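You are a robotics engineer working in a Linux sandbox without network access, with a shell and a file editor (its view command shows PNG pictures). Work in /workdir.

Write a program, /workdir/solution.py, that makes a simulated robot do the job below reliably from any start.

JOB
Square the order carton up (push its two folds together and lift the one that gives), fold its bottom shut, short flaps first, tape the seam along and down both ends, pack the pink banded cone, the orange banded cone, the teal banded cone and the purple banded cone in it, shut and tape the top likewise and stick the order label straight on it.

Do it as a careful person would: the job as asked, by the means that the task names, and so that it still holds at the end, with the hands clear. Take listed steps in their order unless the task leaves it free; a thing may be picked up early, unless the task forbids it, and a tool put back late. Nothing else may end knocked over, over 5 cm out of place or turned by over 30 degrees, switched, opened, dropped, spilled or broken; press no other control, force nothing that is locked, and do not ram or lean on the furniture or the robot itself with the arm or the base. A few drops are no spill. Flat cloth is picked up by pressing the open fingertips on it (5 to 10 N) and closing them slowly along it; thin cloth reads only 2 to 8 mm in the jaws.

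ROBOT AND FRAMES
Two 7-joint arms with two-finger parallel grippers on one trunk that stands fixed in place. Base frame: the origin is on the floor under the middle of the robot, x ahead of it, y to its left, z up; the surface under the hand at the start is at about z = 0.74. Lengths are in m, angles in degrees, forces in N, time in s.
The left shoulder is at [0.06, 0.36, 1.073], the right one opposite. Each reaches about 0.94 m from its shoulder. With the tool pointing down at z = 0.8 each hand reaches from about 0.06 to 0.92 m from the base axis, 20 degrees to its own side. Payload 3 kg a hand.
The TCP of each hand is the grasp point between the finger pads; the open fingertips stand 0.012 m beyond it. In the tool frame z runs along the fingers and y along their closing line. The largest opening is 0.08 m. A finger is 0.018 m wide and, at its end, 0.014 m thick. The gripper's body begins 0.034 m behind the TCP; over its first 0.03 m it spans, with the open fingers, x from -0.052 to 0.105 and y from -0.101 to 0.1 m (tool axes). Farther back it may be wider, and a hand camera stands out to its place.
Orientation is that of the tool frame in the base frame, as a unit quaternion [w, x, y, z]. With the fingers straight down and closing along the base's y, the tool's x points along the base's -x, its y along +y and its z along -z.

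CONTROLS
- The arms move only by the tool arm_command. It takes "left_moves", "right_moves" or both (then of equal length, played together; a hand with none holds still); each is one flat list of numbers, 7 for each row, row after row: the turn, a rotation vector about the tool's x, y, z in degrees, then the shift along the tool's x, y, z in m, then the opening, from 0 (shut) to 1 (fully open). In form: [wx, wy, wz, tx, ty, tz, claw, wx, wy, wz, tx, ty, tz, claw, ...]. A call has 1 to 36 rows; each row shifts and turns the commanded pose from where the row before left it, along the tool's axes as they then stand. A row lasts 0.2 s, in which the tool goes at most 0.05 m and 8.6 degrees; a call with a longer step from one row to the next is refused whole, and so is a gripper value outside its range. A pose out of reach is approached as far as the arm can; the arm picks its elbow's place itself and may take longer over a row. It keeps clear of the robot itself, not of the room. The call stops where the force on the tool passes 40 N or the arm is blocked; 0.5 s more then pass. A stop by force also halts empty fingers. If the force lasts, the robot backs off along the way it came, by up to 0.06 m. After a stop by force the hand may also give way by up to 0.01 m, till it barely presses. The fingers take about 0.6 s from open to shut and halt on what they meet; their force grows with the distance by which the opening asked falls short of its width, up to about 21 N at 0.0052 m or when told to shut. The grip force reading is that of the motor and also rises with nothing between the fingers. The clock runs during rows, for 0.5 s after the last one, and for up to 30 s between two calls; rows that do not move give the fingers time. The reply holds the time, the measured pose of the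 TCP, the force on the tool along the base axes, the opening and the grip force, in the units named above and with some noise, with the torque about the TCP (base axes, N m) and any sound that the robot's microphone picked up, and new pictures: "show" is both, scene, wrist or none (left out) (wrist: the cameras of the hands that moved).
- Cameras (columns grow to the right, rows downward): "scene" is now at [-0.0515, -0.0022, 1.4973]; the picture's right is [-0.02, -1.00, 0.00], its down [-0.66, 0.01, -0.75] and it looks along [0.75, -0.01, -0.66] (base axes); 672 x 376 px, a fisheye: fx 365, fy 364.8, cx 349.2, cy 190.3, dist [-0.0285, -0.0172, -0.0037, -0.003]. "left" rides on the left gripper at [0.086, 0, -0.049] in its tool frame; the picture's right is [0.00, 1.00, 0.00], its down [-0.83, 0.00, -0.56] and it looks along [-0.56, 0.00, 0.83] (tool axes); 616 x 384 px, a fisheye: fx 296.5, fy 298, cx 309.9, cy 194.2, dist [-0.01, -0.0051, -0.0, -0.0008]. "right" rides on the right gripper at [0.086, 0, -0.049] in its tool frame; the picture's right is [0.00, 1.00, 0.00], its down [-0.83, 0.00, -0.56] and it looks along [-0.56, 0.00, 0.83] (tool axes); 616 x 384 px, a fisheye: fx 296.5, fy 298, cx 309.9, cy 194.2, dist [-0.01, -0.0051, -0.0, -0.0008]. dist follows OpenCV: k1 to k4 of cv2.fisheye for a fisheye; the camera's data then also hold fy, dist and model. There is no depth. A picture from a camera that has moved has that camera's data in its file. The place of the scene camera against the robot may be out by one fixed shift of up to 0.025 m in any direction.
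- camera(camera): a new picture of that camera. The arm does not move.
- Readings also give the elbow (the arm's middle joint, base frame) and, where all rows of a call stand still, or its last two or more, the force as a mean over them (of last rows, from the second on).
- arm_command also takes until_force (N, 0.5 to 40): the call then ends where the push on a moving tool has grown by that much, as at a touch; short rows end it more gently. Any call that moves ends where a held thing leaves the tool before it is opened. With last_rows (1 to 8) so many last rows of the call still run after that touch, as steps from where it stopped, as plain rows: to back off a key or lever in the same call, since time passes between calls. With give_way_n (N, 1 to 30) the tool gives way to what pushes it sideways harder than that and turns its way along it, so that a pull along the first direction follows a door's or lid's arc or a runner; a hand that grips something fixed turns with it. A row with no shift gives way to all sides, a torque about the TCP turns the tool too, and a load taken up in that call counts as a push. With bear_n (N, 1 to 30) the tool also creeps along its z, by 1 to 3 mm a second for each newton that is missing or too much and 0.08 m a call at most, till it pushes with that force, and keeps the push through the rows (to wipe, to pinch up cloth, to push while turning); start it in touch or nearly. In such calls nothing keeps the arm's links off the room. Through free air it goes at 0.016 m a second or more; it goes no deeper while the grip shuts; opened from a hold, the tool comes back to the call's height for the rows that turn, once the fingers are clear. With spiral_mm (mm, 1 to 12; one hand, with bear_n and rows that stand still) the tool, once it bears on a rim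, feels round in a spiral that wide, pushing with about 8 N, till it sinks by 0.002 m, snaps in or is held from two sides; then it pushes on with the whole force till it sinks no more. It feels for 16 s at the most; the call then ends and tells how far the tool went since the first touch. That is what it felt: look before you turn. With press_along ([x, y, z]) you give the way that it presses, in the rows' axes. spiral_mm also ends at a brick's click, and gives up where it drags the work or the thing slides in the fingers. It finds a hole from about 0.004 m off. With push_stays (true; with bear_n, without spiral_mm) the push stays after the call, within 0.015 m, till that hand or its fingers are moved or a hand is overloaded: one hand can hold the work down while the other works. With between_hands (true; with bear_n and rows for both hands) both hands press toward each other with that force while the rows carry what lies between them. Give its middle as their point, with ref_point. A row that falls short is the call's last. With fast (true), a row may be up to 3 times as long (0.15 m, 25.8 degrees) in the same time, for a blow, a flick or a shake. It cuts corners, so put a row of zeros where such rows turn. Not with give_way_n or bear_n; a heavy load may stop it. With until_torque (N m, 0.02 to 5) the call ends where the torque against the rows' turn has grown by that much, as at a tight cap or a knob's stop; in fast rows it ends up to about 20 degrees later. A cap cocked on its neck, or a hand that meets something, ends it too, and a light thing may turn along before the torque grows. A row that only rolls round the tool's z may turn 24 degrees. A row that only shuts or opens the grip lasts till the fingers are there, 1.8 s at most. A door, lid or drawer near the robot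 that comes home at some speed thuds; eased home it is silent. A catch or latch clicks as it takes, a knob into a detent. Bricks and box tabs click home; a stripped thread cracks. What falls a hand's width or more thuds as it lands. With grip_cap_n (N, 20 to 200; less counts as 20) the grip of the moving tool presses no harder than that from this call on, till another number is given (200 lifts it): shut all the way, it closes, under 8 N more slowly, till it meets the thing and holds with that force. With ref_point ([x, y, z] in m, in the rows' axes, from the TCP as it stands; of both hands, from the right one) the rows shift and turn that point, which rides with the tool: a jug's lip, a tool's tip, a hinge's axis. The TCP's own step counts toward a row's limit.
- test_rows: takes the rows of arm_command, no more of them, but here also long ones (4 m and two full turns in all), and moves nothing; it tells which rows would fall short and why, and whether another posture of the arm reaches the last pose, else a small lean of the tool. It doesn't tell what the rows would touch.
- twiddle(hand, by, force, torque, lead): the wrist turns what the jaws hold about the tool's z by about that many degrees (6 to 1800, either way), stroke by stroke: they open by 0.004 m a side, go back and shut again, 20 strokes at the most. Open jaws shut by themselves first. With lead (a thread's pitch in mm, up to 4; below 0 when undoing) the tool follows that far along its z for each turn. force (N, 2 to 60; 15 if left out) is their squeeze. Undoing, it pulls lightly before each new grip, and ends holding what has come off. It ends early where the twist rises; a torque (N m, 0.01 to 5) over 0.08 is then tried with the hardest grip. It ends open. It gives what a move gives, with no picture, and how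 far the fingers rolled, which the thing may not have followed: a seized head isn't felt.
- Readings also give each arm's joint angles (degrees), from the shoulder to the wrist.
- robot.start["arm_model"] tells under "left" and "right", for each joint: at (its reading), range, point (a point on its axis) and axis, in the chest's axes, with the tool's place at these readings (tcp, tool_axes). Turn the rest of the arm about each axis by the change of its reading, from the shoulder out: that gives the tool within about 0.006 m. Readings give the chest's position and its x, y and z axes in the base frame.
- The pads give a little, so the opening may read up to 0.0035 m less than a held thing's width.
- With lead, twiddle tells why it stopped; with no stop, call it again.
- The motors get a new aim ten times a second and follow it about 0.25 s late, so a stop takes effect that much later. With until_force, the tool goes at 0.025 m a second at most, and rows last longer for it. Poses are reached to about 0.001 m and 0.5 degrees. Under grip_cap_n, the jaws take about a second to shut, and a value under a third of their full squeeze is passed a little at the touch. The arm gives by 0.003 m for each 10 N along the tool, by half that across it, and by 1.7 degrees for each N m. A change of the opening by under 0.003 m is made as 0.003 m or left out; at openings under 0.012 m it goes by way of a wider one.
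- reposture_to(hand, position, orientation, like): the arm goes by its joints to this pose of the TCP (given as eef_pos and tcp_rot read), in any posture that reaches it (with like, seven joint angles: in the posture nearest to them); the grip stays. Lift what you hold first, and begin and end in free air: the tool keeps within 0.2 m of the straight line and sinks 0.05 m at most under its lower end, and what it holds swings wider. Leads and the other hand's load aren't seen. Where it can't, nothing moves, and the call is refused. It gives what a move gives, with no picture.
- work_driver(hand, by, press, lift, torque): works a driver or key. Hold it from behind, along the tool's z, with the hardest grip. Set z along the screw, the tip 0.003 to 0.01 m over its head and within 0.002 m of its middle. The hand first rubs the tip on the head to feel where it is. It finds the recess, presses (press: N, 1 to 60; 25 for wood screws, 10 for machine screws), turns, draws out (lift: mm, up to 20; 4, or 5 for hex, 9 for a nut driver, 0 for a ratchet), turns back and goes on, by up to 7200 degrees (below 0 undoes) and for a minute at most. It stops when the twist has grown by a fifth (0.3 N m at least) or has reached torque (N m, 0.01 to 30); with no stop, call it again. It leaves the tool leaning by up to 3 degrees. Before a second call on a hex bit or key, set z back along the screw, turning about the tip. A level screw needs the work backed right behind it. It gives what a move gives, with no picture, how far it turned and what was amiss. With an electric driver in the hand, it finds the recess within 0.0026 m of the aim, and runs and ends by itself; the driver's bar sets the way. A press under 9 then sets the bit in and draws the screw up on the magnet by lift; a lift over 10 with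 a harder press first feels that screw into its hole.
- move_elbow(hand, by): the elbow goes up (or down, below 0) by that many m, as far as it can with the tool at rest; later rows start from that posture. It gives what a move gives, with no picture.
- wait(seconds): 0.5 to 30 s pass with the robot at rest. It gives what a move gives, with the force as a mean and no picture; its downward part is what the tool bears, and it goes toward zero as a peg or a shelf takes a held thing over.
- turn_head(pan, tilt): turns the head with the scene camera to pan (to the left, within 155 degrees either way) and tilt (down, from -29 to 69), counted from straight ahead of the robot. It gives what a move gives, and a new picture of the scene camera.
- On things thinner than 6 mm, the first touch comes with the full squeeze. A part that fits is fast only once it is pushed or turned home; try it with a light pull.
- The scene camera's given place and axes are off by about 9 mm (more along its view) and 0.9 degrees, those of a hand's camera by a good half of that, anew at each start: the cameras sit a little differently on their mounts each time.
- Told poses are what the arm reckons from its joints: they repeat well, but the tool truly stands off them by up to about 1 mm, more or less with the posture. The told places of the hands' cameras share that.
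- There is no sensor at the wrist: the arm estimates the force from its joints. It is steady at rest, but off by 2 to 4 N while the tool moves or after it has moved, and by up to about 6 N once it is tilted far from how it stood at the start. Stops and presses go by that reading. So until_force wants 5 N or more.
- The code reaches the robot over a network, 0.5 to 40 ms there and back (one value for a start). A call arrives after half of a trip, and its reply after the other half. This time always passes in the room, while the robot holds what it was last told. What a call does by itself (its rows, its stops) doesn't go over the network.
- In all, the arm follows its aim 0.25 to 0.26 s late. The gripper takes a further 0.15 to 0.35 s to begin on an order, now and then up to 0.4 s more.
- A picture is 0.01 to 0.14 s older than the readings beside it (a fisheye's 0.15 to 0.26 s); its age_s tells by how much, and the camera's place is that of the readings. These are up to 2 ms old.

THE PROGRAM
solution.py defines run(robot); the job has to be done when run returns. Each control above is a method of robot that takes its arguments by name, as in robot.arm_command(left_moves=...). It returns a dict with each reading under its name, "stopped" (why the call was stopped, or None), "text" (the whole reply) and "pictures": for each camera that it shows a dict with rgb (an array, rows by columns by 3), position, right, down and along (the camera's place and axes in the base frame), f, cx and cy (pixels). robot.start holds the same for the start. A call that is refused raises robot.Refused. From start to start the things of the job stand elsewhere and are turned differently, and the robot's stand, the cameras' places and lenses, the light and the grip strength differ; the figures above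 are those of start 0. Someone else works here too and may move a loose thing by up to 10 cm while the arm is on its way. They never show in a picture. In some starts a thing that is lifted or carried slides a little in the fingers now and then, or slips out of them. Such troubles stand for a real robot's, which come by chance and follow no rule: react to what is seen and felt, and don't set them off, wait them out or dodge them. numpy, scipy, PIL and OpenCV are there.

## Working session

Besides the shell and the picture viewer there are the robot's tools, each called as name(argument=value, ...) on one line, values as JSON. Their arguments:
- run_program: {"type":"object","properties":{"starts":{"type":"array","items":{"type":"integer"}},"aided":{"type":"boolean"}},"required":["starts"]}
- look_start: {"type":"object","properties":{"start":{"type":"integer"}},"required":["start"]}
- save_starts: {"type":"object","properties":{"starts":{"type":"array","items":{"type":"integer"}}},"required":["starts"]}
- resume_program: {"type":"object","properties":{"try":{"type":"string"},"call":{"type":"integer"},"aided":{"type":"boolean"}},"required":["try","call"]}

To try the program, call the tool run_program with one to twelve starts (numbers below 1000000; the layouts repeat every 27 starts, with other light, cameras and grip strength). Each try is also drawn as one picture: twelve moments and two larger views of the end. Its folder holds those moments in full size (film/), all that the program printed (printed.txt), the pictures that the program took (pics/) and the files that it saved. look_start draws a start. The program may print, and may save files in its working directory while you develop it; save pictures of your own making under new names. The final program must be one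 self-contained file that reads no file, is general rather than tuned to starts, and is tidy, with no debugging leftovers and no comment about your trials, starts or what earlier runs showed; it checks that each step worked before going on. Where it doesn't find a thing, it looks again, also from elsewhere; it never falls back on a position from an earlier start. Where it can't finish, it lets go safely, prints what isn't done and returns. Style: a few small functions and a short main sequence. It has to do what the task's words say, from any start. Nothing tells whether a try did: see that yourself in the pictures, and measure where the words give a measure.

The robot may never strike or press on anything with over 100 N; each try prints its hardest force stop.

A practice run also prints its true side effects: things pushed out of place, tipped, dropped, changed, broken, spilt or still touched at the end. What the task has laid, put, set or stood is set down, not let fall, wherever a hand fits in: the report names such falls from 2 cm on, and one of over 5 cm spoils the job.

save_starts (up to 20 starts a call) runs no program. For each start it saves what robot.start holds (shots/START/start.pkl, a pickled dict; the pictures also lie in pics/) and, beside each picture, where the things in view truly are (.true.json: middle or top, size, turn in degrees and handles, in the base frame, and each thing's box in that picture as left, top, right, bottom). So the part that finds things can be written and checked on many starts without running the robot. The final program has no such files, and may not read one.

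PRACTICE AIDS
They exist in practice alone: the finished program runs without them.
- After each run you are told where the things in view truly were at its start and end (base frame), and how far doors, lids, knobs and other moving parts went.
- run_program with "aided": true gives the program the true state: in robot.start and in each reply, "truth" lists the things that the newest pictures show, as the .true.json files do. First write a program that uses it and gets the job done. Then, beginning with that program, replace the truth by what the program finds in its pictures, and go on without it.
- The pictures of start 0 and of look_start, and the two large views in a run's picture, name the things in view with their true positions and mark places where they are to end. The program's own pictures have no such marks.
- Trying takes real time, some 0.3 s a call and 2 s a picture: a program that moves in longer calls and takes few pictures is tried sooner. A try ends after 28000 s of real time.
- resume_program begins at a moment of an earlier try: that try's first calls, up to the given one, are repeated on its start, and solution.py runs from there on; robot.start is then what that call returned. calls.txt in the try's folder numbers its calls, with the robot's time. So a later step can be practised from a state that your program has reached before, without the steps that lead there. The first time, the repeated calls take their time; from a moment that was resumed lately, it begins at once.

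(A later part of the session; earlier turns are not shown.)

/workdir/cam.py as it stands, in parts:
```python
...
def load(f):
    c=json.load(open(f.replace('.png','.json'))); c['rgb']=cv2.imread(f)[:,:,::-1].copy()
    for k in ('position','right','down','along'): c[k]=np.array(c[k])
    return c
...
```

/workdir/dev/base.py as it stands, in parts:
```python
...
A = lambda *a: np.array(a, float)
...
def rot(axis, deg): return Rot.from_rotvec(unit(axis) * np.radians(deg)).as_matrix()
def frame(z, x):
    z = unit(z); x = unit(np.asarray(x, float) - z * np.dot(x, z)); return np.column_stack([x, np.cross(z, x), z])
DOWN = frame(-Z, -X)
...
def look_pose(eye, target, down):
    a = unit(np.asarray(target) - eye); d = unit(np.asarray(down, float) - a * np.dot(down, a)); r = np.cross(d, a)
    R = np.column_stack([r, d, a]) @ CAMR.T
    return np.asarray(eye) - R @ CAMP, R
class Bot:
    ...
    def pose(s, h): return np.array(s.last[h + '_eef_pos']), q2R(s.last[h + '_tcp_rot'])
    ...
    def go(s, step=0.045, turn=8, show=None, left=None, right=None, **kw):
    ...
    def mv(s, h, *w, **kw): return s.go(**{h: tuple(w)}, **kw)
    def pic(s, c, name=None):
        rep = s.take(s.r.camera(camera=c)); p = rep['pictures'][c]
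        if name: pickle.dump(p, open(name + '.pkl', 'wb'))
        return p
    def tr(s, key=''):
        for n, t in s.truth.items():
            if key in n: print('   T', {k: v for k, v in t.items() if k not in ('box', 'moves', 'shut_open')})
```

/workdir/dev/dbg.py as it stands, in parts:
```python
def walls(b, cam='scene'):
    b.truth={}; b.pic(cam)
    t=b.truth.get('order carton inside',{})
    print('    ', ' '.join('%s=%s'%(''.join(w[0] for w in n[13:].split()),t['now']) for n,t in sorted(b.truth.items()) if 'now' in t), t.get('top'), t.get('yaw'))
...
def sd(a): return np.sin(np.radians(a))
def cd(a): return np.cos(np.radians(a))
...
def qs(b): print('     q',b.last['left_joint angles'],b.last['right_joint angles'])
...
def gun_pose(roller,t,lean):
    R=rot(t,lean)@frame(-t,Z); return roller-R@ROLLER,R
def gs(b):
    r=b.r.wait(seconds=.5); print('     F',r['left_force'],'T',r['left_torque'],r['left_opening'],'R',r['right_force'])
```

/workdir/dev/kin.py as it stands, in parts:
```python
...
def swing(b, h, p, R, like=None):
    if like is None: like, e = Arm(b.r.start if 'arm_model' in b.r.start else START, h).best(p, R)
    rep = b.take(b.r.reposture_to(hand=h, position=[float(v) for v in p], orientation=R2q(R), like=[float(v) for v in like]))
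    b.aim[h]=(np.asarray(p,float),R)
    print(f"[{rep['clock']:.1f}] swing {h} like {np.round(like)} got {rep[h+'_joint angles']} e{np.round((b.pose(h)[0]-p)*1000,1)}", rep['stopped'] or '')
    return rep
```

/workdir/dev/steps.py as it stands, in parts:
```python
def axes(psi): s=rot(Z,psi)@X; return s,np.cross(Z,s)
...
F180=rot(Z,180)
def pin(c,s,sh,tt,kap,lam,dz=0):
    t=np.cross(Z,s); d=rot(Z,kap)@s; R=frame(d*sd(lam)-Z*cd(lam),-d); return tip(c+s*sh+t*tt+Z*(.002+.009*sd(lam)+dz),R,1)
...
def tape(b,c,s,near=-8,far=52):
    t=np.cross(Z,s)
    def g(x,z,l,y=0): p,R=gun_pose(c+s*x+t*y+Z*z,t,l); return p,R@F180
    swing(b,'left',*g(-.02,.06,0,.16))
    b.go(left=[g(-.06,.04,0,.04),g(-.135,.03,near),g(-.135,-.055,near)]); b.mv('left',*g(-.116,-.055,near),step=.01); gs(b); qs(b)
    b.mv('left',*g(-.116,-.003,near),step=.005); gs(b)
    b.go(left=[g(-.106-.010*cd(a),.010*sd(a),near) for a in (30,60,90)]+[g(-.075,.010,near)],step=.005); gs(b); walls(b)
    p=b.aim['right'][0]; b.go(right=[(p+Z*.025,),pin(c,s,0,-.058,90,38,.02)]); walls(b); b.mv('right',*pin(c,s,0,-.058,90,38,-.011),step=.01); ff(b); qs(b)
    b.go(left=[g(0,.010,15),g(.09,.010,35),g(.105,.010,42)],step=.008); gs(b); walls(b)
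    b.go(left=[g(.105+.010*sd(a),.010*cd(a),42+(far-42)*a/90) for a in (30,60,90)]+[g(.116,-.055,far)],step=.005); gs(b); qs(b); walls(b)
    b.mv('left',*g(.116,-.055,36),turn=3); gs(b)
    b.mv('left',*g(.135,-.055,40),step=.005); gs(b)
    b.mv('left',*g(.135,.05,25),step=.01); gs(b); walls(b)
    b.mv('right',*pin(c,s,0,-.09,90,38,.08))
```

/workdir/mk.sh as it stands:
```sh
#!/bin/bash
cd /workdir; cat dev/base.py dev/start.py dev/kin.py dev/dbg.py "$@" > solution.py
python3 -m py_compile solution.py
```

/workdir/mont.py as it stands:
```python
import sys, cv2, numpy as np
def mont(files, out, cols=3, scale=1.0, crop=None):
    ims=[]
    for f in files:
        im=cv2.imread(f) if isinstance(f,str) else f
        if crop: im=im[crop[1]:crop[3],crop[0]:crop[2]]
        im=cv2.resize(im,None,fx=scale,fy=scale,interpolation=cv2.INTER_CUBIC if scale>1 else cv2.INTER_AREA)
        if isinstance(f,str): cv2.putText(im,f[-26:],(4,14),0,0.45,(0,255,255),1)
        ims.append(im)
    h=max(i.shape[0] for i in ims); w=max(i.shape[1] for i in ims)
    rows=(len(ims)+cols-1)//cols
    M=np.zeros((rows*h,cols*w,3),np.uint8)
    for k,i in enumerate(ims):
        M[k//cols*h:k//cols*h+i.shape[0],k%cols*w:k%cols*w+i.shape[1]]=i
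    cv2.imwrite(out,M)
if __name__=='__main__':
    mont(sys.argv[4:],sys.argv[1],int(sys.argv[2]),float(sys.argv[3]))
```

resume_program(try="039_start16", call=342, aided=true)

```text
start 16: the program ran to its end; ended at 470 s after 21 calls; force stops 0; side effects: order carton back top is still touched; order carton front top is still touched; order gun is still touched; picture: runs/041_start16/film.png
truly, at the start (base frame, m): pink banded cone middle [0.682, -0.276, 0.787], turned -107.0 degrees; order carton inside top [0.6, 0.175, 0.818], turned -90.0 degrees; orange banded cone middle [0.563, -0.308, 0.787], turned 139.0 degrees; teal banded cone middle [0.482, -0.264, 0.787], turned 120.0 degrees; purple banded cone middle [0.495, -0.177, 0.787], turned -10.0 degrees; order label middle [0.765, -0.175, 0.815], turned -90.0 degrees; order carton left wall middle [0.655, 0.205, 0.748], turned to 2.0 degrees (shut 90.0, open 0.0); order carton left bottom flap middle [0.56, 0.205, 0.748], turned to 0.0 degrees (shut 90.0, open 0.0); order carton front bottom flap middle [0.556, 0.175, 0.742], turned to 0.0 degrees (shut 90.0, open 0.0); order carton back wall middle [0.655, 0.025, 0.751], turned to 178.0 degrees (shut 90.0, open 0.0); order carton back bottom flap middle [0.556, 0.025, 0.751], turned to 0.0 degrees (shut 90.0, open 0.0); order carton left top flap middle [0.75, 0.205, 0.748], turned to 0.0 degrees (shut 90.0, open 0.0); order carton front top flap middle [0.754, 0.175, 0.742], turned to 0.0 degrees (shut 90.0, open 0.0); order carton right wall middle [0.655, -0.005, 0.744], turned to 2.0 degrees (shut 90.0, open 0.0); order carton right bottom flap middle [0.56, -0.005, 0.744], turned to -0.0 degrees (shut 90.0, open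 0.0); order carton back top flap middle [0.754, 0.025, 0.751], turned to 0.0 degrees (shut 90.0, open 0.0)
truly, at the end (base frame, m): order carton middle [0.573, 0.139, 0.802], turned 19.0 degrees; order label middle [0.765, -0.175, 0.815], turned -90.0 degrees; order carton right top flap middle [0.663, 0.089, 0.855], turned to 96.3 degrees (shut 90.0, open 0.0); order carton back top flap middle [0.61, 0.03, 0.863], turned to 90.7 degrees (shut 90.0, open 0.0); red tape gun middle [0.48, 0.195, 1.073], turned -61.0 degrees; order carton front top flap middle [0.585, 0.103, 0.863], turned to 90.7 degrees (shut 90.0, open 0.0); order carton right wall middle [0.699, 0.101, 0.802], turned to 89.8 degrees (shut 90.0, open 0.0); order carton back wall middle [0.623, -0.006, 0.802], turned to 90.2 degrees (shut 90.0, open 0.0); order carton left top flap middle [0.533, 0.045, 0.855], turned to 96.1 degrees (shut 90.0, open 0.0); order carton left wall middle [0.497, 0.032, 0.802], turned to 89.8 degrees (shut 90.0, open 0.0); label feeder middle [0.791, -0.175, 0.777], turned -90.0 degrees; leaflet middle [1.004, 0.1, 0.873], turned -90.0 degrees
truly, parts that move: order carton left wall turns from 90 (shut) to 0 (open) degrees: 2 at the start, 2 to 89.8 on the way, 89.8 at the end; order carton left bottom flap turns from 90 (shut) to 0 (open) degrees: 0 at the start, 0 to 0 on the way, 0 at the end; order carton front bottom flap turns from 90 (shut) to 0 (open) degrees: 0 at the start, 0 to 0 on the way, 0 at the end; order carton back wall turns from 90 (shut) to 0 (open) degrees: 178 at the start, 90.2 to 178 on the way, 90.2 at the end; order carton back bottom flap turns from 90 (shut) to 0 (open) degrees: 0 at the start, 0 to 0 on the way, 0 at the end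; order carton left top flap turns from 90 (shut) to 0 (open) degrees: 0 at the start, 0 to 96.3 on the way, 96.1 at the end; order carton front top flap turns from 90 (shut) to 0 (open) degrees: 0 at the start, 0 to 90.7 on the way, 90.7 at the end; order carton right wall turns from 90 (shut) to 0 (open) degrees: 2 at the start, 2 to 89.8 on the way, 89.8 at the end
[438.7] l p[0.4149 0.0049 0.9834] e[ 0.8  0.5 -0.2] a0.4 F[ 3.3  2.5 -3.2] o0.0219 g29.7   
[440.1] l p[0.4243 0.0081 0.9834] e[ 0.7  0.5 -0.2] a0.2 F[ 3.   0.2 -4.1] o0.0219 g29.7   
[440.9] l p[0.4272 0.0086 0.9835] e[ 0.8  0.  -0.1] a0.2 F[ 4.3  1.  -4.2] o0.0219 g29.9   
[441.7] l p[0.4298 0.0101 0.9832] e[ 0.6  0.6 -0.4] a0.4 F[ 3.7  0.3 -4. ] o0.0219 g30.3   
[442.4] l p[0.4313 0.0098 0.9835] e[-0.8 -0.7 -0.1] a0.8 F[ 1.  -0.7 -3.9] o0.0219 g30.1   
[443.1] l p[0.4342 0.011  0.984 ] e[-0.7 -0.5  0.4] a1.3 F[-0.8 -1.2 -3.1] o0.022 g30.0  ['heard: rip'] 
     F [-0.7, -1.1, -3.1] T [-0.21, 0.78, -0.07] 0.022 R [-6.9, -1.5, 18.4]
[445.1] l p[0.4344 0.0107 0.9935] e[-0.5 -0.8 -0.1] a1.2 F[-1.6 -1.  -4.9] o0.022 g30.2   
[449.5] l p[0.4342 0.0111 1.0038] e[-0.7 -0.4  0.2] a1.3 F[-1.6 -1.  -5.4] o0.022 g29.6  ['heard: rip'] 
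[454.0] l p[0.4342 0.0113 1.0136] e[-0.7 -0.2 -0. ] a1.2 F[-0.4 -0.5 -5.6] o0.022 g30.2   
[458.4] l p[0.4343 0.0114 1.0236] e[-0.6 -0.1 -0. ] a1.3 F[ 0.  -0.7 -4.7] o0.022 g29.8  ['heard: rip'] 
[462.9] l p[0.4348 0.0109 1.0345] e[-0.1 -0.6  0.9] a0.7 F[ 0.6  0.3 -2.9] o0.022 g29.9   
     F [0.7, 0.2, -2.7] T [-0.14, 0.5, -0.14] 0.022 R [-4.5, -0.4, 17.7]
[468.3] l p[0.4095 0.0031 1.0693] e[0.2 0.3 0.7] a0.4 F[ 2.8  1.  -5.6] o0.0219 g30.6   
[469.8] l p[0.4952 0.202  1.1055] e[-0.5  1.3  0.5] a0.3 F[ 3.3  0.  -4.2] o0.0219 g30.5  ['heard: snap']
```

```bash
cd /workdir; sed -i 's/g(-.116,-.055,near),step=.01/g(-.113,-.055,near),step=.005/; s/g(-.116,-.003,near)/g(-.113,-.005,near)/; s/g(-.106-.010\*cd(a),.010\*sd(a),near)/g(-.104-.009*cd(a),-.001+.010*sd(a),near)/; s/g(-.075,.010,near)/g(-.07,.009,near)/' dev/steps.py
cat > dev/e26.py <<'E'
def run(robot):
    b = Bot(robot); b.claw={'left':0,'right':1}; c=A(.597,.066,.863); s,t=axes(18.6); b.aim['right']=pin(c,s,.045,0,115,30,-.011)[:2]
    G=rot(Z,2)@DOWN@F180; p=A(.6125,.3665,.77)
    tape(b,c,s)
    b.mv('right',A(.5,-.2,1.1))
    q,R=gun_pose(c+t*.17+Z*.08,t,0); b.mv('left',q,R@F180); swing(b,'left',p+Z*.25,G,like=[0,0,0,125,0,55,-178]); b.mv('left',p+Z*.02,G); b.mv('left',p,G,step=.005); b.mv('left',None,None,.8); b.mv('left',p+Z*.25,None,1); walls(b)
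    swing(b,'left',*look_pose(c+s*.17+t*.14+Z*.08,c+s*.08-Z*.03,-t*.3-Z)); b.pic('left')
    b.mv('left',b.pose('left')[0]+t*.1+Z*.08)
E
./mk.sh dev/steps.py dev/e26.py
```

```text
(no output)
```

resume_program(try="039_start16", call=342, aided=true)

```text
start 16: the program ran to its end; ended at 503 s after 39 calls; force stops 0; side effects: none; picture: runs/042_start16/film.png
truly, at the start (base frame, m): pink banded cone middle [0.682, -0.276, 0.787], turned -107.0 degrees; order carton inside top [0.6, 0.175, 0.818], turned -90.0 degrees; orange banded cone middle [0.563, -0.308, 0.787], turned 139.0 degrees; teal banded cone middle [0.482, -0.264, 0.787], turned 120.0 degrees; purple banded cone middle [0.495, -0.177, 0.787], turned -10.0 degrees; order label middle [0.765, -0.175, 0.815], turned -90.0 degrees; order carton left wall middle [0.655, 0.205, 0.748], turned to 2.0 degrees (shut 90.0, open 0.0); order carton left bottom flap middle [0.56, 0.205, 0.748], turned to 0.0 degrees (shut 90.0, open 0.0); order carton front bottom flap middle [0.556, 0.175, 0.742], turned to 0.0 degrees (shut 90.0, open 0.0); order carton back wall middle [0.655, 0.025, 0.751], turned to 178.0 degrees (shut 90.0, open 0.0); order carton back bottom flap middle [0.556, 0.025, 0.751], turned to 0.0 degrees (shut 90.0, open 0.0); order carton left top flap middle [0.75, 0.205, 0.748], turned to 0.0 degrees (shut 90.0, open 0.0); order carton front top flap middle [0.754, 0.175, 0.742], turned to 0.0 degrees (shut 90.0, open 0.0); order carton right wall middle [0.655, -0.005, 0.744], turned to 2.0 degrees (shut 90.0, open 0.0); order carton right bottom flap middle [0.56, -0.005, 0.744], turned to -0.0 degrees (shut 90.0, open 0.0); order carton back top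 flap middle [0.754, 0.025, 0.751], turned to 0.0 degrees (shut 90.0, open 0.0)
truly, at the end (base frame, m): order carton middle [0.574, 0.138, 0.802], turned 18.0 degrees; order label middle [0.765, -0.175, 0.815], turned -90.0 degrees; red tape gun middle [0.644, 0.386, 0.769], turned 2.0 degrees; order carton right top flap middle [0.664, 0.087, 0.858], turned to 91.8 degrees (shut 90.0, open 0.0); order carton front top flap middle [0.586, 0.102, 0.863], turned to 90.2 degrees (shut 90.0, open 0.0); order carton right wall middle [0.7, 0.099, 0.802], turned to 89.7 degrees (shut 90.0, open 0.0); order carton back top flap middle [0.611, 0.029, 0.863], turned to 90.4 degrees (shut 90.0, open 0.0); order carton left top flap middle [0.533, 0.044, 0.858], turned to 91.2 degrees (shut 90.0, open 0.0); order carton back wall middle [0.623, -0.008, 0.802], turned to 90.3 degrees (shut 90.0, open 0.0); order carton left wall middle [0.497, 0.031, 0.802], turned to 89.7 degrees (shut 90.0, open 0.0); leaflet middle [1.004, 0.1, 0.873], turned -90.0 degrees; label feeder middle [0.791, -0.175, 0.777], turned -90.0 degrees
truly, parts that move: order carton left wall turns from 90 (shut) to 0 (open) degrees: 2 at the start, 2 to 89.8 on the way, 89.7 at the end; order carton left bottom flap turns from 90 (shut) to 0 (open) degrees: 0 at the start, 0 to 0 on the way, 0 at the end; order carton front bottom flap turns from 90 (shut) to 0 (open) degrees: 0 at the start, 0 to 0 on the way, 0 at the end; order carton back wall turns from 90 (shut) to 0 (open) degrees: 178 at the start, 90.2 to 178 on the way, 90.3 at the end; order carton back bottom flap turns from 90 (shut) to 0 (open) degrees: 0 at the start, 0 to 0 on the way, 0 at the end; order carton left top flap turns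 from 90 (shut) to 0 (open) degrees: 0 at the start, 0 to 96.3 on the way, 91.2 at the end; order carton front top flap turns from 90 (shut) to 0 (open) degrees: 0 at the start, 0 to 90.7 on the way, 90.2 at the end; order carton right wall turns from 90 (shut) to 0 (open) degrees: 2 at the start, 2 to 89.8 on the way, 89.7 at the end
90.4 bw=90.2 ftf=90.4 lw=89.8 rtf=92.1 rw=89.8 None None
[452.3] r p[ 0.6161 -0.0001  0.8795] e[-1.8 -4.1 10.5] a0.9 F[-11.1   0.2  20.6] o0.08 g0.0   
     F [3.8, 0.9, -4.8] [-11.1, 0.1, 20.9]
     q [10.1, -4.3, 15.7, 149.3, 129.2, 67.1, -160.8] [13.9, 34.3, 13.6, 103.7, 43.6, 46.6, -114.6]
[463.0] l p[0.7888 0.1306 1.031 ] e[0.1 0.1 0.7] a0.4 F[ 3.   1.6 -4.3] o0.0219 g29.9   
     F [3.0, 1.8, -4.2] T [0.14, -0.14, -0.06] 0.0219 R [-10.2, 0.7, 20.8]
     btf=90.4 bw=90.2 ftf=90.3 ltf=91.9 lw=89.8 rtf=92.0 rw=89.8 None None
[469.4] l p[0.8234 0.1425 0.9461] e[-0.2  0.2  0. ] a0.4 F[ 4.2  1.8 -4.1] o0.0219 g30.4   
     F [3.3, 1.5, -4.0] T [0.02, -0.03, 0.08] 0.0219 R [-9.6, 0.9, 20.5]
     q [-0.5, 52.0, 6.0, 80.2, 101.7, 71.0, -83.3] [13.9, 34.4, 13.7, 103.6, 43.6, 46.6, -114.6]
     btf=90.4 bw=90.3 ftf=90.3 ltf=91.9 lw=89.7 rtf=92.0 rw=89.7 None None
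[472.1] l p[0.7842 0.1297 0.9745] e[ 1.2  1.1 -0.1] a0.5 F[ 7.2  1.4 -5.7] o0.0219 g29.9   
     F [7.6, 1.9, -5.1] T [0.41, -0.67, -0.06] 0.0219 R [-9.7, 1.0, 20.9]
[475.1] l p[0.8116 0.1384 0.9686] e[-0.3  0.1 -0. ] a0.4 F[ 3.6  1.  -3.4] o0.0219 g30.2   
     F [3.5, 1.2, -3.3] T [0.09, -0.25, -0.11] 0.0219 R [-9.2, 1.5, 20.1]
[479.5] l p[0.7693 0.1239 1.0913] e[-0.2 -0.2 -0.6] a0.1 F[ 3.7  1.2 -4.8] o0.0219 g30.2   
     F [4.0, 1.0, -4.4] T [0.14, -0.12, -0.19] 0.0219 R [-9.2, 1.1, 20.3]
     btf=90.4 bw=90.3 ftf=90.2 ltf=91.8 lw=89.7 rtf=92.0 rw=89.7 None None
[481.7] r p[ 0.6263 -0.0305  0.9598] e[-1.8 -4.2 -0.2] a0.9 F[-4.6  0.7 -2.1] o0.08 g0.0   
[483.4] r p[ 0.4948 -0.2017  1.0993] e[-5.2 -1.7 -0.7] a1.2 F[-4.4  0.6 -0.7] o0.08 g0.1   
[485.4] l p[0.5119 0.2166 1.1237] e[ 0.4  0.  -1.3] a0.2 F[ 3.6  0.8 -4.3] o0.0219 g30.2   
[488.8] swing left like [   0    0    0  125    0   55 -178] got [-6.7, 4.2, 6.0, 121.2, -0.1, 55.1, -178.5] e[ 0.   0.1 -0.8] 
[490.5] l p[0.6127 0.3662 0.79  ] e[ 0.2 -0.3  0. ] a0.2 F[ 0.4 -0.9 -3.4] o0.0219 g30.7   
[491.9] l p[0.6125 0.3662 0.7708] e[ 0.  -0.3  0.8] a0.4 F[ 0.5 -1.3 -2.2] o0.0219 g29.6   
[493.7] l p[0.6126 0.3664 0.7705] e[ 0.1 -0.1  0.5] a0.2 F[ 0.2 -1.1 -0.2] o0.0642 g0.0   
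[495.4] l p[0.6122 0.3665 1.0202] e[-0.3  0.   0.2] a0.3 F[ 0.2 -1.   0.3] o0.08 g0.1   
     btf=90.4 bw=90.3 ftf=90.2 ltf=91.2 lw=89.7 rtf=91.8 rw=89.7 None None
[501.2] swing left like [ -5.  70.   0.  61.  72. 110.  35.] got [-6.1, 69.3, 2.1, 61.5, 70.4, 108.7, 35.3] e[ 0.   0.5 -0.2] 
[502.6] l p[0.6793 0.2966 0.9382] e[ 0.5  0.  -0.2] a0.3 F[4.1 3.2 1.3] o0.08 g0.0
```

```bash
cd /workdir; cut -c1-150 runs/042_start16/printed.txt | head -14; ls runs/042_start16/pics | tail -4; f=$(ls runs/042_start16/pics/*left.png | tail -1); python3 mont.py v/a.png 2 1.3 $f runs/042_start16/film/11*
```

```text
[437.4] swing left like [  -3.  -15.    0.  153.  101.   80. -139.] got [-2.9, -15.2, -0.5, 152.9, 101.1, 79.9, -138.9] e[-0.1 -0.4  0.1] 
[439.5] l p[0.4144 0.0045 0.984 ] e[0.3 0.1 0.4] a0.4 F[ 4.4  0.3 -3.8] o0.0219 g30.4   
[441.0] l p[0.4334 0.0106 0.9836] e[-1.5 -0.9 -0. ] a1.4 F[ 0.4  0.  -4.9] o0.0219 g30.1  ['heard: rip'] 
     F [0.5, -0.2, -5.0] T [-0.2, 0.49, 0.03] 0.0219 R [-8.2, -2.8, 19.2]
     q [11.9, 2.5, 17.6, 153.6, 135.3, 71.9, -170.5] [23.4, 49.8, 9.6, 73.6, 23.9, 66.1, -114.2]
[444.6] l p[0.434  0.0107 1.034 ] e[-0.9 -0.8  0.4] a1.0 F[ 0.3 -0.3 -3. ] o0.0219 g30.0  ['heard: rip, rip'] 
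     F [0.2, -0.2, -2.9] T [0.03, 0.39, -0.1] 0.0219 R [-7.7, -2.7, 19.3]
[448.3] l p[0.4761 0.0258 1.0479] e[0.4 0.6 0.3] a0.2 F[ 3.3 -0.3 -3.9] o0.0219 g29.8   
     F [3.3, -0.4, -3.9] T [0.08, -0.05, -0.08] 0.0219 R [-6.3, -2.1, 18.9]
     btf=90.7 bw=90.2 ftf=90.7 lw=89.8 rtf=96.3 rw=89.8 None None
[450.9] r p[0.6161 0.0001 0.9005] e[-1.8 -3.9  0.5] a1.1 F[-5.3  1.7 -1.2] o0.08 g0.0   
     btf=90.4 bw=90.2 ftf=90.4 lw=89.8 rtf=92.1 rw=89.8 None None
[452.3] r p[ 0.6161 -0.0001  0.8795] e[-1.8 -4.1 10.5] a0.9 F[-11.1   0.2  20.6] o0.08 g0.0   
     F [3.8, 0.9, -4.8] [-11.1, 0.1, 20.9]
444_scene.json
444_scene.png
446_left.json
446_left.png
```

View /workdir/v/a.png

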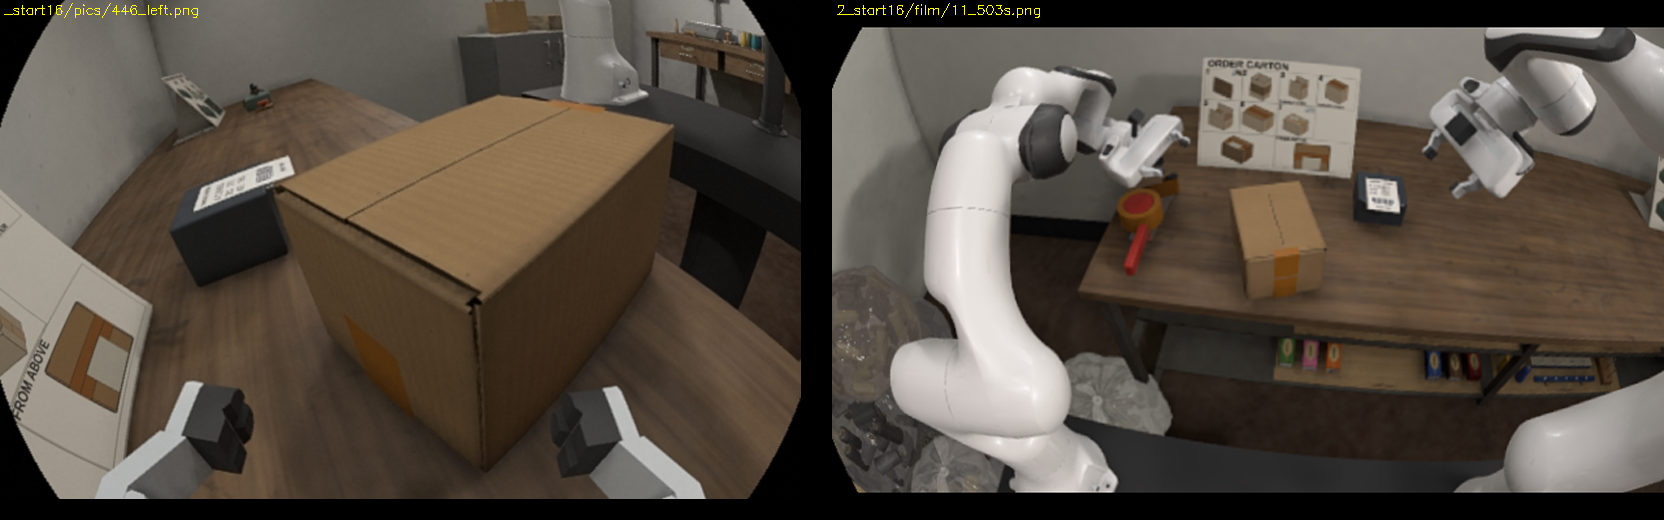

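```bash
cd /workdir; cat > dev/e27.py <<'E'
def run(robot):
    b = Bot(robot); b.claw={'left':0,'right':1}; c=A(.597,.066,.863); s,t=axes(18.6); b.aim['right']=b.pose('right')
    def g(x,z,l,y=0): p,R=gun_pose(c+s*x+t*y+Z*z,t,l); return p-R[:,0]*.0075,R@F180
    near=-8
    b.go(left=[g(-.06,.04,0,.04),g(-.135,.03,near),g(-.135,-.055,near)]); b.mv('left',*g(-.112,-.055,near),step=.005)
    b.mv('left',*g(-.112,-.005,near),step=.005); gs(b)
    for a in (30,60,90): b.mv('left',*g(-.104-.008*cd(a),-.001+.010*sd(a),near),step=.005)
    b.mv('left',*g(-.09,.009,near),step=.005); b.mv('left',*g(-.07,.009,near),step=.005); gs(b)
    b.mv('right',b.pose('right')[0]+Z*.03); b.mv('right',b.pose('right')[0]+Z*.03-t*.15); gs(b)
    swing(b,'right',*look_pose(c-s*.02-t*.15+Z*.05,c-s*.03+Z*.0,t-Z)); b.pic('right')
    for x,z in ((-.06,.009),(-.06,.012),(-.06,.015),(-.06,.018),(-.05,.018),(-.04,.018),(-.03,.018),(-.03,.009),(0,.009),(.03,.009)):
        b.mv('left',*g(x,z,near),step=.005); robot.wait(seconds=2)
        if x in (-.05,-.03,.03): b.pic('right')
E
./mk.sh dev/steps.py dev/e27.py
```

```text
(no output)
```

resume_program(try="039_start16", call=342, aided=true)

```text
start 16: the program ran to its end; ended at 492 s after 39 calls; force stops 0; side effects: order gun is still touched; order label is still touched; picture: runs/043_start16/film.png
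truly, at the start (base frame, m): pink banded cone middle [0.682, -0.276, 0.787], turned -107.0 degrees; order carton inside top [0.6, 0.175, 0.818], turned -90.0 degrees; orange banded cone middle [0.563, -0.308, 0.787], turned 139.0 degrees; teal banded cone middle [0.482, -0.264, 0.787], turned 120.0 degrees; purple banded cone middle [0.495, -0.177, 0.787], turned -10.0 degrees; order label middle [0.765, -0.175, 0.815], turned -90.0 degrees; order carton left wall middle [0.655, 0.205, 0.748], turned to 2.0 degrees (shut 90.0, open 0.0); order carton left bottom flap middle [0.56, 0.205, 0.748], turned to 0.0 degrees (shut 90.0, open 0.0); order carton front bottom flap middle [0.556, 0.175, 0.742], turned to 0.0 degrees (shut 90.0, open 0.0); order carton back wall middle [0.655, 0.025, 0.751], turned to 178.0 degrees (shut 90.0, open 0.0); order carton back bottom flap middle [0.556, 0.025, 0.751], turned to 0.0 degrees (shut 90.0, open 0.0); order carton left top flap middle [0.75, 0.205, 0.748], turned to 0.0 degrees (shut 90.0, open 0.0); order carton front top flap middle [0.754, 0.175, 0.742], turned to 0.0 degrees (shut 90.0, open 0.0); order carton right wall middle [0.655, -0.005, 0.744], turned to 2.0 degrees (shut 90.0, open 0.0); order carton right bottom flap middle [0.56, -0.005, 0.744], turned to -0.0 degrees (shut 90.0, open 0.0); order carton back top flap middle [0.754, 0.025, 0.751], turned to 0.0 degrees (shut 90.0, open 0.0)
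truly, at the end (base frame, m): order carton middle [0.621, 0.159, 0.802], turned 17.0 degrees; red tape gun middle [0.562, 0.054, 1.008], turned 15.0 degrees; order carton back top flap middle [0.655, 0.048, 0.863], turned to 90.4 degrees (shut 90.0, open 0.0); order carton left top flap middle [0.578, 0.065, 0.858], turned to 91.5 degrees (shut 90.0, open 0.0); order carton back wall middle [0.666, 0.012, 0.802], turned to 90.2 degrees (shut 90.0, open 0.0); order carton left wall middle [0.541, 0.054, 0.802], turned to 89.8 degrees (shut 90.0, open 0.0); order carton front top flap middle [0.632, 0.122, 0.863], turned to 90.4 degrees (shut 90.0, open 0.0); order carton right top flap middle [0.709, 0.105, 0.858], turned to 91.8 degrees (shut 90.0, open 0.0); order carton right wall middle [0.745, 0.116, 0.802], turned to 89.8 degrees (shut 90.0, open 0.0); label feeder middle [0.791, -0.175, 0.777], turned -90.0 degrees; leaflet middle [1.004, 0.1, 0.873], turned -90.0 degrees
truly, parts that move: order carton left wall turns from 90 (shut) to 0 (open) degrees: 2 at the start, 2 to 89.8 on the way, 89.8 at the end; order carton left bottom flap turns from 90 (shut) to 0 (open) degrees: 0 at the start, 0 to 0 on the way, 0 at the end; order carton front bottom flap turns from 90 (shut) to 0 (open) degrees: 0 at the start, 0 to 0 on the way, 0 at the end; order carton back wall turns from 90 (shut) to 0 (open) degrees: 178 at the start, 90.2 to 178 on the way, 90.2 at the end; order carton back bottom flap turns from 90 (shut) to 0 (open) degrees: 0 at the start, 0 to 0 on the way, 0 at the end; order carton left top flap turns from 90 (shut) to 0 (open) degrees: 0 at the start, 0 to 96.7 on the way, 91.5 at the end; order carton front top flap turns from 90 (shut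) to 0 (open) degrees: 0 at the start, 0 to 90.7 on the way, 90.4 at the end; order carton right wall turns from 90 (shut) to 0 (open) degrees: 2 at the start, 2 to 89.8 on the way, 89.8 at the end
[438.7] l p[0.4158 0.0046 0.9762] e[ 0.7 -0.2 -0. ] a0.3 F[ 3.3  2.4 -3.1] o0.0219 g29.7   
[440.3] l p[0.436  0.0117 0.9758] e[-0.9 -0.4 -0.4] a1.6 F[-2.  -2.1 -3.8] o0.022 g29.7  ['heard: rip'] 
[442.8] l p[0.4361 0.0119 1.0258] e[-0.8 -0.2 -0.4] a1.6 F[ 0.3 -1.5 -5.4] o0.022 g30.2  ['heard: rip'] 
     F [0.3, -1.4, -5.2] T [-0.4, 0.58, -0.22] 0.022 R [-5.0, -1.9, 18.3]
[444.8] l p[0.4374 0.0123 1.0364] e[-0.5 -0.1  1.2] a0.9 F[-0.6 -0.1 -1.9] o0.022 g30.7  ['heard: rip'] 
[445.5] l p[0.4409 0.0131 1.0401] e[ 0.2 -0.3  1.2] a0.4 F[ 1.2 -1.  -2.4] o0.022 g30.8   
[446.2] l p[0.4435 0.0141 1.0414] e[-0.9 -0.6  1.2] a1.2 F[-2.4 -2.1 -1.1] o0.022 g29.6   
[447.4] l p[0.4567 0.0172 1.0439] e[-1.  -1.9  3.7] a1.7 F[-5.  -3.1  4.3] o0.0234 g29.7   
[448.8] l p[0.4739 0.0238 1.0468] e[-2.8 -1.7  6.6] a2.7 F[-8.9 -2.1 14.8] o0.0253 g29.6   
     F [-9.0, -2.0, 14.7] T [-0.13, 1.75, 0.07] 0.0253 R [-3.1, -0.9, 17.4]
[450.5] r p[0.6435 0.0725 0.8985] e[ -0.6  -0.6 -10.1] a0.2 F[-3.1 -0.6 -2.5] o0.08 g0.0   
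[451.9] r p[ 0.6908 -0.0708  0.9182] e[ -0.5  -1.1 -10.3] a0.3 F[-2.3  1.1 -1.6] o0.08 g0.0   
     F [0.7, 0.7, -3.1] T [-0.18, -0.02, 0.18] 0.022 R [-2.8, 0.4, -0.6]
[456.3] swing right like [ 12.  66.   0.  80.  87. 111.  30.] got [10.4, 59.6, 3.8, 79.4, 71.1, 100.6, -5.6] e[ 2.2  0.5 11.6] stopped (right hand): the arm was blocked (hand on something outside); the commanded pose is now the measured one
[457.2] l p[0.4865 0.0291 1.0411] e[0.4 0.4 0.9] a0.2 F[ 0.7 -1.  -3.2] o0.0219 g30.2   
[460.5] l p[0.4872 0.0297 1.0437] e[1.1 1.  0.5] a0.5 F[ 2.2  0.  -4.8] o0.0219 g30.2   
[463.8] l p[0.4869 0.0295 1.0465] e[0.8 0.8 0.3] a0.3 F[ 2.5 -0.1 -4.9] o0.0219 g29.8   
[467.0] l p[0.4867 0.0298 1.0496] e[0.6 1.1 0.4] a0.4 F[ 2.7  0.  -5.1] o0.0219 g29.3   
[470.4] l p[0.497  0.0329 1.0498] e[1.4 1.  0.6] a0.4 F[ 3.   0.8 -5.3] o0.0219 g30.1   
[473.9] l p[0.5066 0.0367 1.0501] e[1.5 1.6 0.9] a0.4 F[ 2.9  1.9 -5.6] o0.0219 g29.9   
[477.4] l p[0.5156 0.0394 1.0493] e[1.  1.1 0.1] a0.4 F[ 4.1  1.5 -4.8] o0.0219 g30.1   
[480.9] l p[0.5161 0.0389 1.0431] e[1.5 0.6 2.9] a0.8 F[2.7 1.9 2.5] o0.0219 g30.0  ['heard: rip'] 
[485.1] l p[0.5447 0.0495 1.0429] e[1.7 1.7 2.7] a0.8 F[2.9 0.3 3.4] o0.0219 g29.7  ['heard: rip'] 
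[489.4] l p[0.5729 0.0583 1.0428] e[1.5 0.9 2.6] a0.8 F[2.1 0.1 3.9] o0.0219 g30.1  ['heard: rip']
```

```bash
cd /workdir; f=$(ls runs/043_start16/pics/*right.png | tail -4); python3 mont.py v/a.png 2 1.3 $f
```

```text
(no output)
```

View /workdir/v/a.png

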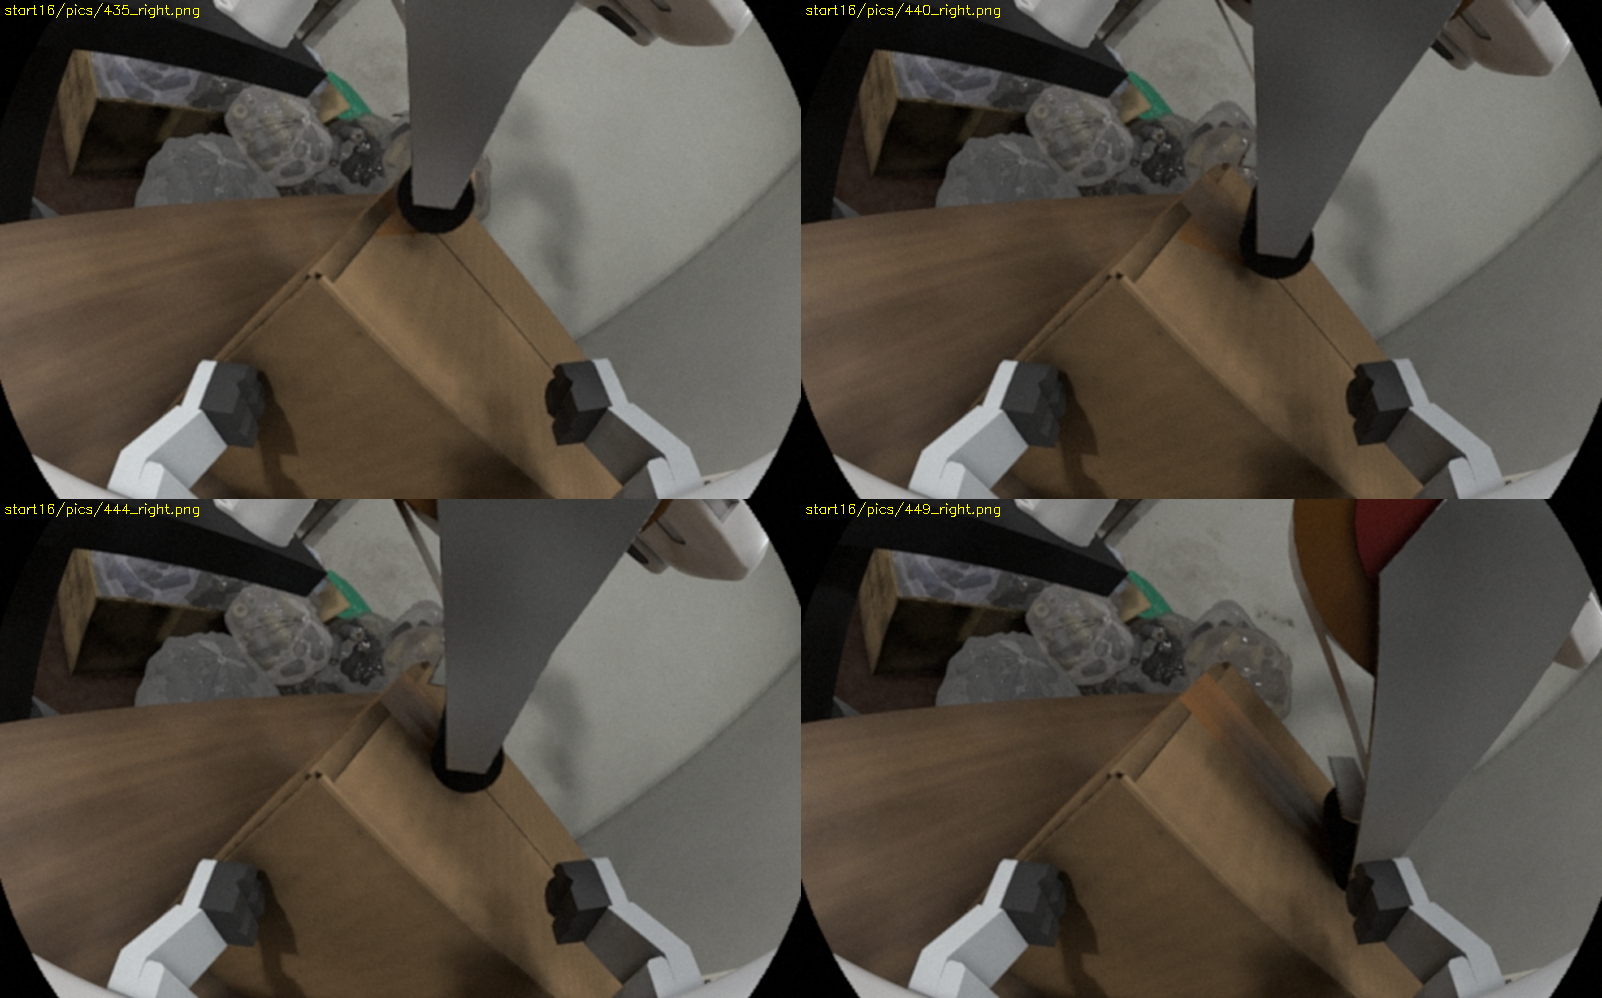

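```bash
cd /workdir; tail -2 runs/042_start16/calls.txt; python3 -c "
import pickle;T=pickle.load(open('truth0.pkl','rb'))
for k in (16,0,5): 
  for n in ('order label','label feeder','red tape gun'): print(T[k].get(n))
"
cat > dev/e28.py <<'E'
def run(robot):
    b = Bot(robot); c=A(.599,.065,.863); s,t=axes(18)
    b.go(left=(A(.6,.35,1.05),))
    e=A(.708,-.175,.815); d=X; w=np.cross(Z,d)
    swing(b,'right',*look_pose(e-d*.06+Z*.17,e+d*.03,-d)); b.pic('right')
    def hand(p,d,tau): return p,frame(d*cd(tau)-Z*sd(tau),-np.cross(Z,d))
    p,R=hand(e+d*.006,d,35)
    swing(b,'right',p-R[:,2]*.03+Z*.1-d*.03,R); qs(b)
    b.mv('right',p-d*.05,R,.4); b.pic('right'); b.mv('right',p,R,.4,step=.01); b.pic('right'); b.mv('right',None,None,0); b.pic('right'); walls(b,'right'); b.tr('order label')
    b.mv('right',p+Z*.01-d*.01,step=.005); b.pic('right'); b.mv('right',p+Z*.05-d*.03,step=.005); b.pic('right'); b.mv('right',p+Z*.15-d*.05,step=.01); walls(b,'right'); b.tr('order label'); b.pic('scene')
E
./mk.sh dev/steps.py dev/e28.py
```

```text
380 501.3 s camera
381 502.6 s arm_command
{'name': 'order label', 'centre': [0.765, -0.175, 0.815], 'size': [0.076, 0.114, 0.0], 'yaw': -90.0, 'tilt': 0, 'foot_top_z': [0.814, 0.816], 'box': [342, 239, 391, 284]}
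None
None
{'name': 'order label', 'centre': [0.684, -0.153, 0.815], 'size': [0.076, 0.114, 0.0], 'yaw': -90.0, 'tilt': 0, 'foot_top_z': [0.814, 0.816], 'box': [353, 93, 431, 184]}
{'name': 'label feeder', 'centre': [0.71, -0.153, 0.777], 'size': [0.12, 0.118, 0.075], 'yaw': -90.0, 'tilt': 0, 'foot_top_z': [0.74, 0.815], 'box': [332, 103, 440, 200]}
{'name': 'red tape gun', 'centre': [0.549, 0.434, 0.769], 'size': [0.307, 0.125, 0.058], 'yaw': 1.0, 'tilt': 0, 'foot_top_z': [0.74, 0.798], 'handles': [[0.456, 0.416, 0.769]], 'box': [580, 51, 638, 170]}
{'name': 'order label', 'centre': [0.737, -0.144, 0.815], 'size': [0.076, 0.114, 0.0], 'yaw': -112.0, 'tilt': 0, 'foot_top_z': [0.814, 0.816], 'box': [392, 216, 460, 274]}
None
None
```

resume_program(try="042_start16", call=381, aided=true)

```text
start 16: the program ran to its end; ended at 522 s after 18 calls; force stops 0; side effects: order label is still touched; picture: runs/044_start16/film.png
truly, at the start (base frame, m): pink banded cone middle [0.682, -0.276, 0.787], turned -107.0 degrees; order carton inside top [0.6, 0.175, 0.818], turned -90.0 degrees; orange banded cone middle [0.563, -0.308, 0.787], turned 139.0 degrees; teal banded cone middle [0.482, -0.264, 0.787], turned 120.0 degrees; purple banded cone middle [0.495, -0.177, 0.787], turned -10.0 degrees; order label middle [0.765, -0.175, 0.815], turned -90.0 degrees; order carton left wall middle [0.655, 0.205, 0.748], turned to 2.0 degrees (shut 90.0, open 0.0); order carton left bottom flap middle [0.56, 0.205, 0.748], turned to 0.0 degrees (shut 90.0, open 0.0); order carton front bottom flap middle [0.556, 0.175, 0.742], turned to 0.0 degrees (shut 90.0, open 0.0); order carton back wall middle [0.655, 0.025, 0.751], turned to 178.0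 degrees (shut 90.0, open 0.0); order carton back bottom flap middle [0.556, 0.025, 0.751], turned to 0.0 degrees (shut 90.0, open 0.0); order carton left top flap middle [0.75, 0.205, 0.748], turned to 0.0 degrees (shut 90.0, open 0.0); order carton front top flap middle [0.754, 0.175, 0.742], turned to 0.0 degrees (shut 90.0, open 0.0); order carton right wall middle [0.655, -0.005, 0.744], turned to 2.0 degrees (shut 90.0, open 0.0); order carton right bottom flap middle [0.56, -0.005, 0.744], turned to -0.0 degrees (shut 90.0, open 0.0); order carton back top flap middle [0.754, 0.025, 0.751], turned to 0.0 degrees (shut 90.0, open 0.0)
truly, at the end (base frame, m): order carton middle [0.574, 0.138, 0.802], turned 18.0 degrees; order label middle [0.704, -0.175, 0.926], turned -90.0 degrees; label feeder middle [0.791, -0.175, 0.777], turned -90.0 degrees; order carton back top flap middle [0.611, 0.029, 0.863], turned to 90.4 degrees (shut 90.0, open 0.0); order carton back wall middle [0.623, -0.008, 0.802], turned to 90.3 degrees (shut 90.0, open 0.0); order carton left top flap middle [0.533, 0.044, 0.858], turned to 91.2 degrees (shut 90.0, open 0.0); order carton right top flap middle [0.664, 0.087, 0.858], turned to 91.8 degrees (shut 90.0, open 0.0); red tape gun middle [0.644, 0.386, 0.769], turned 2.0 degrees; order carton front top flap middle [0.586, 0.102, 0.863], turned to 90.2 degrees (shut 90.0, open 0.0); order carton back bottom flap middle [0.611, 0.029, 0.742], turned to 90.0 degrees (shut 90.0, open 0.0); order carton left wall middle [0.497, 0.031, 0.802], turned to 89.7 degrees (shut 90.0, open 0.0); order carton right wall middle [0.7, 0.099, 0.802], turned to 89.7 degrees (shut 90.0, open 0.0)
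truly, parts that move: order carton left wall turns from 90 (shut) to 0 (open) degrees: 2 at the start, 2 to 89.8 on the way, 89.7 at the end; order carton left bottom flap turns from 90 (shut) to 0 (open) degrees: 0 at the start, 0 to 0 on the way, 0 at the end; order carton front bottom flap turns from 90 (shut) to 0 (open) degrees: 0 at the start, 0 to 0 on the way, 0 at the end; order carton back wall turns from 90 (shut) to 0 (open) degrees: 178 at the start, 90.2 to 178 on the way, 90.3 at the end; order carton back bottom flap turns from 90 (shut) to 0 (open) degrees: 0 at the start, 0 to 90 on the way, 90 at the end; order carton left top flap turns from 90 (shut) to 0 (open) degrees: 0 at the start, 0 to 96.3 on the way, 91.2 at the end; order carton front top flap turns from 90 (shut) to 0 (open) degrees: 0 at the start, 0 to 90.7 on the way, 90.2 at the end; order carton right wall turns from 90 (shut) to 0 (open) degrees: 2 at the start, 2 to 89.8 on the way, 89.7 at the end
[503.9] l p[0.5999 0.3499 1.0497] e[-0.1 -0.1 -0.3] a0.1 F[3.7 2.9 0.7] o0.08 g0.1   
[509.0] swing right like [  19.   22.    0.  125. -147.   32.  -19.] got [18.5, 22.2, 0.7, 124.9, -147.2, 32.1, -19.7] e[0.3 0.  0. ] 
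[511.6] swing right like [  16.   18.    0.  121. -135.   18.   55.] got [15.3, 18.2, 0.7, 121.1, -135.3, 18.7, 56.1] e[ 0.2 -0.7  0.2] 
     q [-15.9, 34.0, -5.2, 94.5, 62.8, 123.0, 31.1] [15.3, 18.2, 0.7, 121.1, -135.3, 18.7, 56.1]
[512.9] r p[ 0.6639 -0.1748  0.8156] e[-0.1  0.2  0.6] a0.2 F[-2.8  4.2 -0.7] o0.0321 g0.1   
[514.4] r p[ 0.7141 -0.1753  0.8146] e[ 0.1 -0.3 -0.4] a0.2 F[-1.9  4.4 -0.8] o0.0321 g0.2   
[515.6] r p[ 0.7151 -0.1753  0.8246] e[ 1.1 -0.3  9.6] a1.3 F[-6.4  2.5 16.7] o0.0061 g29.8   
     btf=90.4 bw=90.3 ftf=90.2 ltf=91.2 lw=89.7 rtf=91.8 rw=89.7 None None
   T {'name': 'order label', 'centre': [0.766, -0.175, 0.82], 'size': [0.076, 0.114, 0.0], 'yaw': -90.0, 'tilt': 0, 'foot_top_z': [0.815, 0.825]}
[516.7] r p[ 0.7103 -0.1753  0.8326] e[ 6.3 -0.3  7.6] a1.5 F[6.6 3.6 9.5] o0.0009 g29.8   
[519.1] r p[ 0.6842 -0.175   0.8647] e[ 0.2  0.  -0.3] a0.1 F[-3.5  3.3 -1.4] o0.0004 g30.1   
[521.9] r p[ 0.6644 -0.1756  0.9649] e[ 0.4 -0.6 -0.1] a0.1 F[-3.6  2.5 -0.8] o0.0004 g30.2   
     bbf=90.0 btf=90.4 bw=90.3 ftf=90.2 ltf=91.2 lw=89.7 rtf=91.8 rw=89.7 None None
   T {'name': 'order label', 'centre': [0.704, -0.175, 0.926], 'size': [0.076, 0.114, 0.0], 'yaw': -90.0, 'tilt': 47, 'foot_top_z': [0.886, 0.965]}
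```

```bash
cd /workdir; f=$(ls runs/044_start16/pics/*right.png | tail -8); python3 mont.py v/a.png 3 1 $f $(ls runs/044_start16/pics/*scene.png | tail -1)
```

```text
(no output)
```

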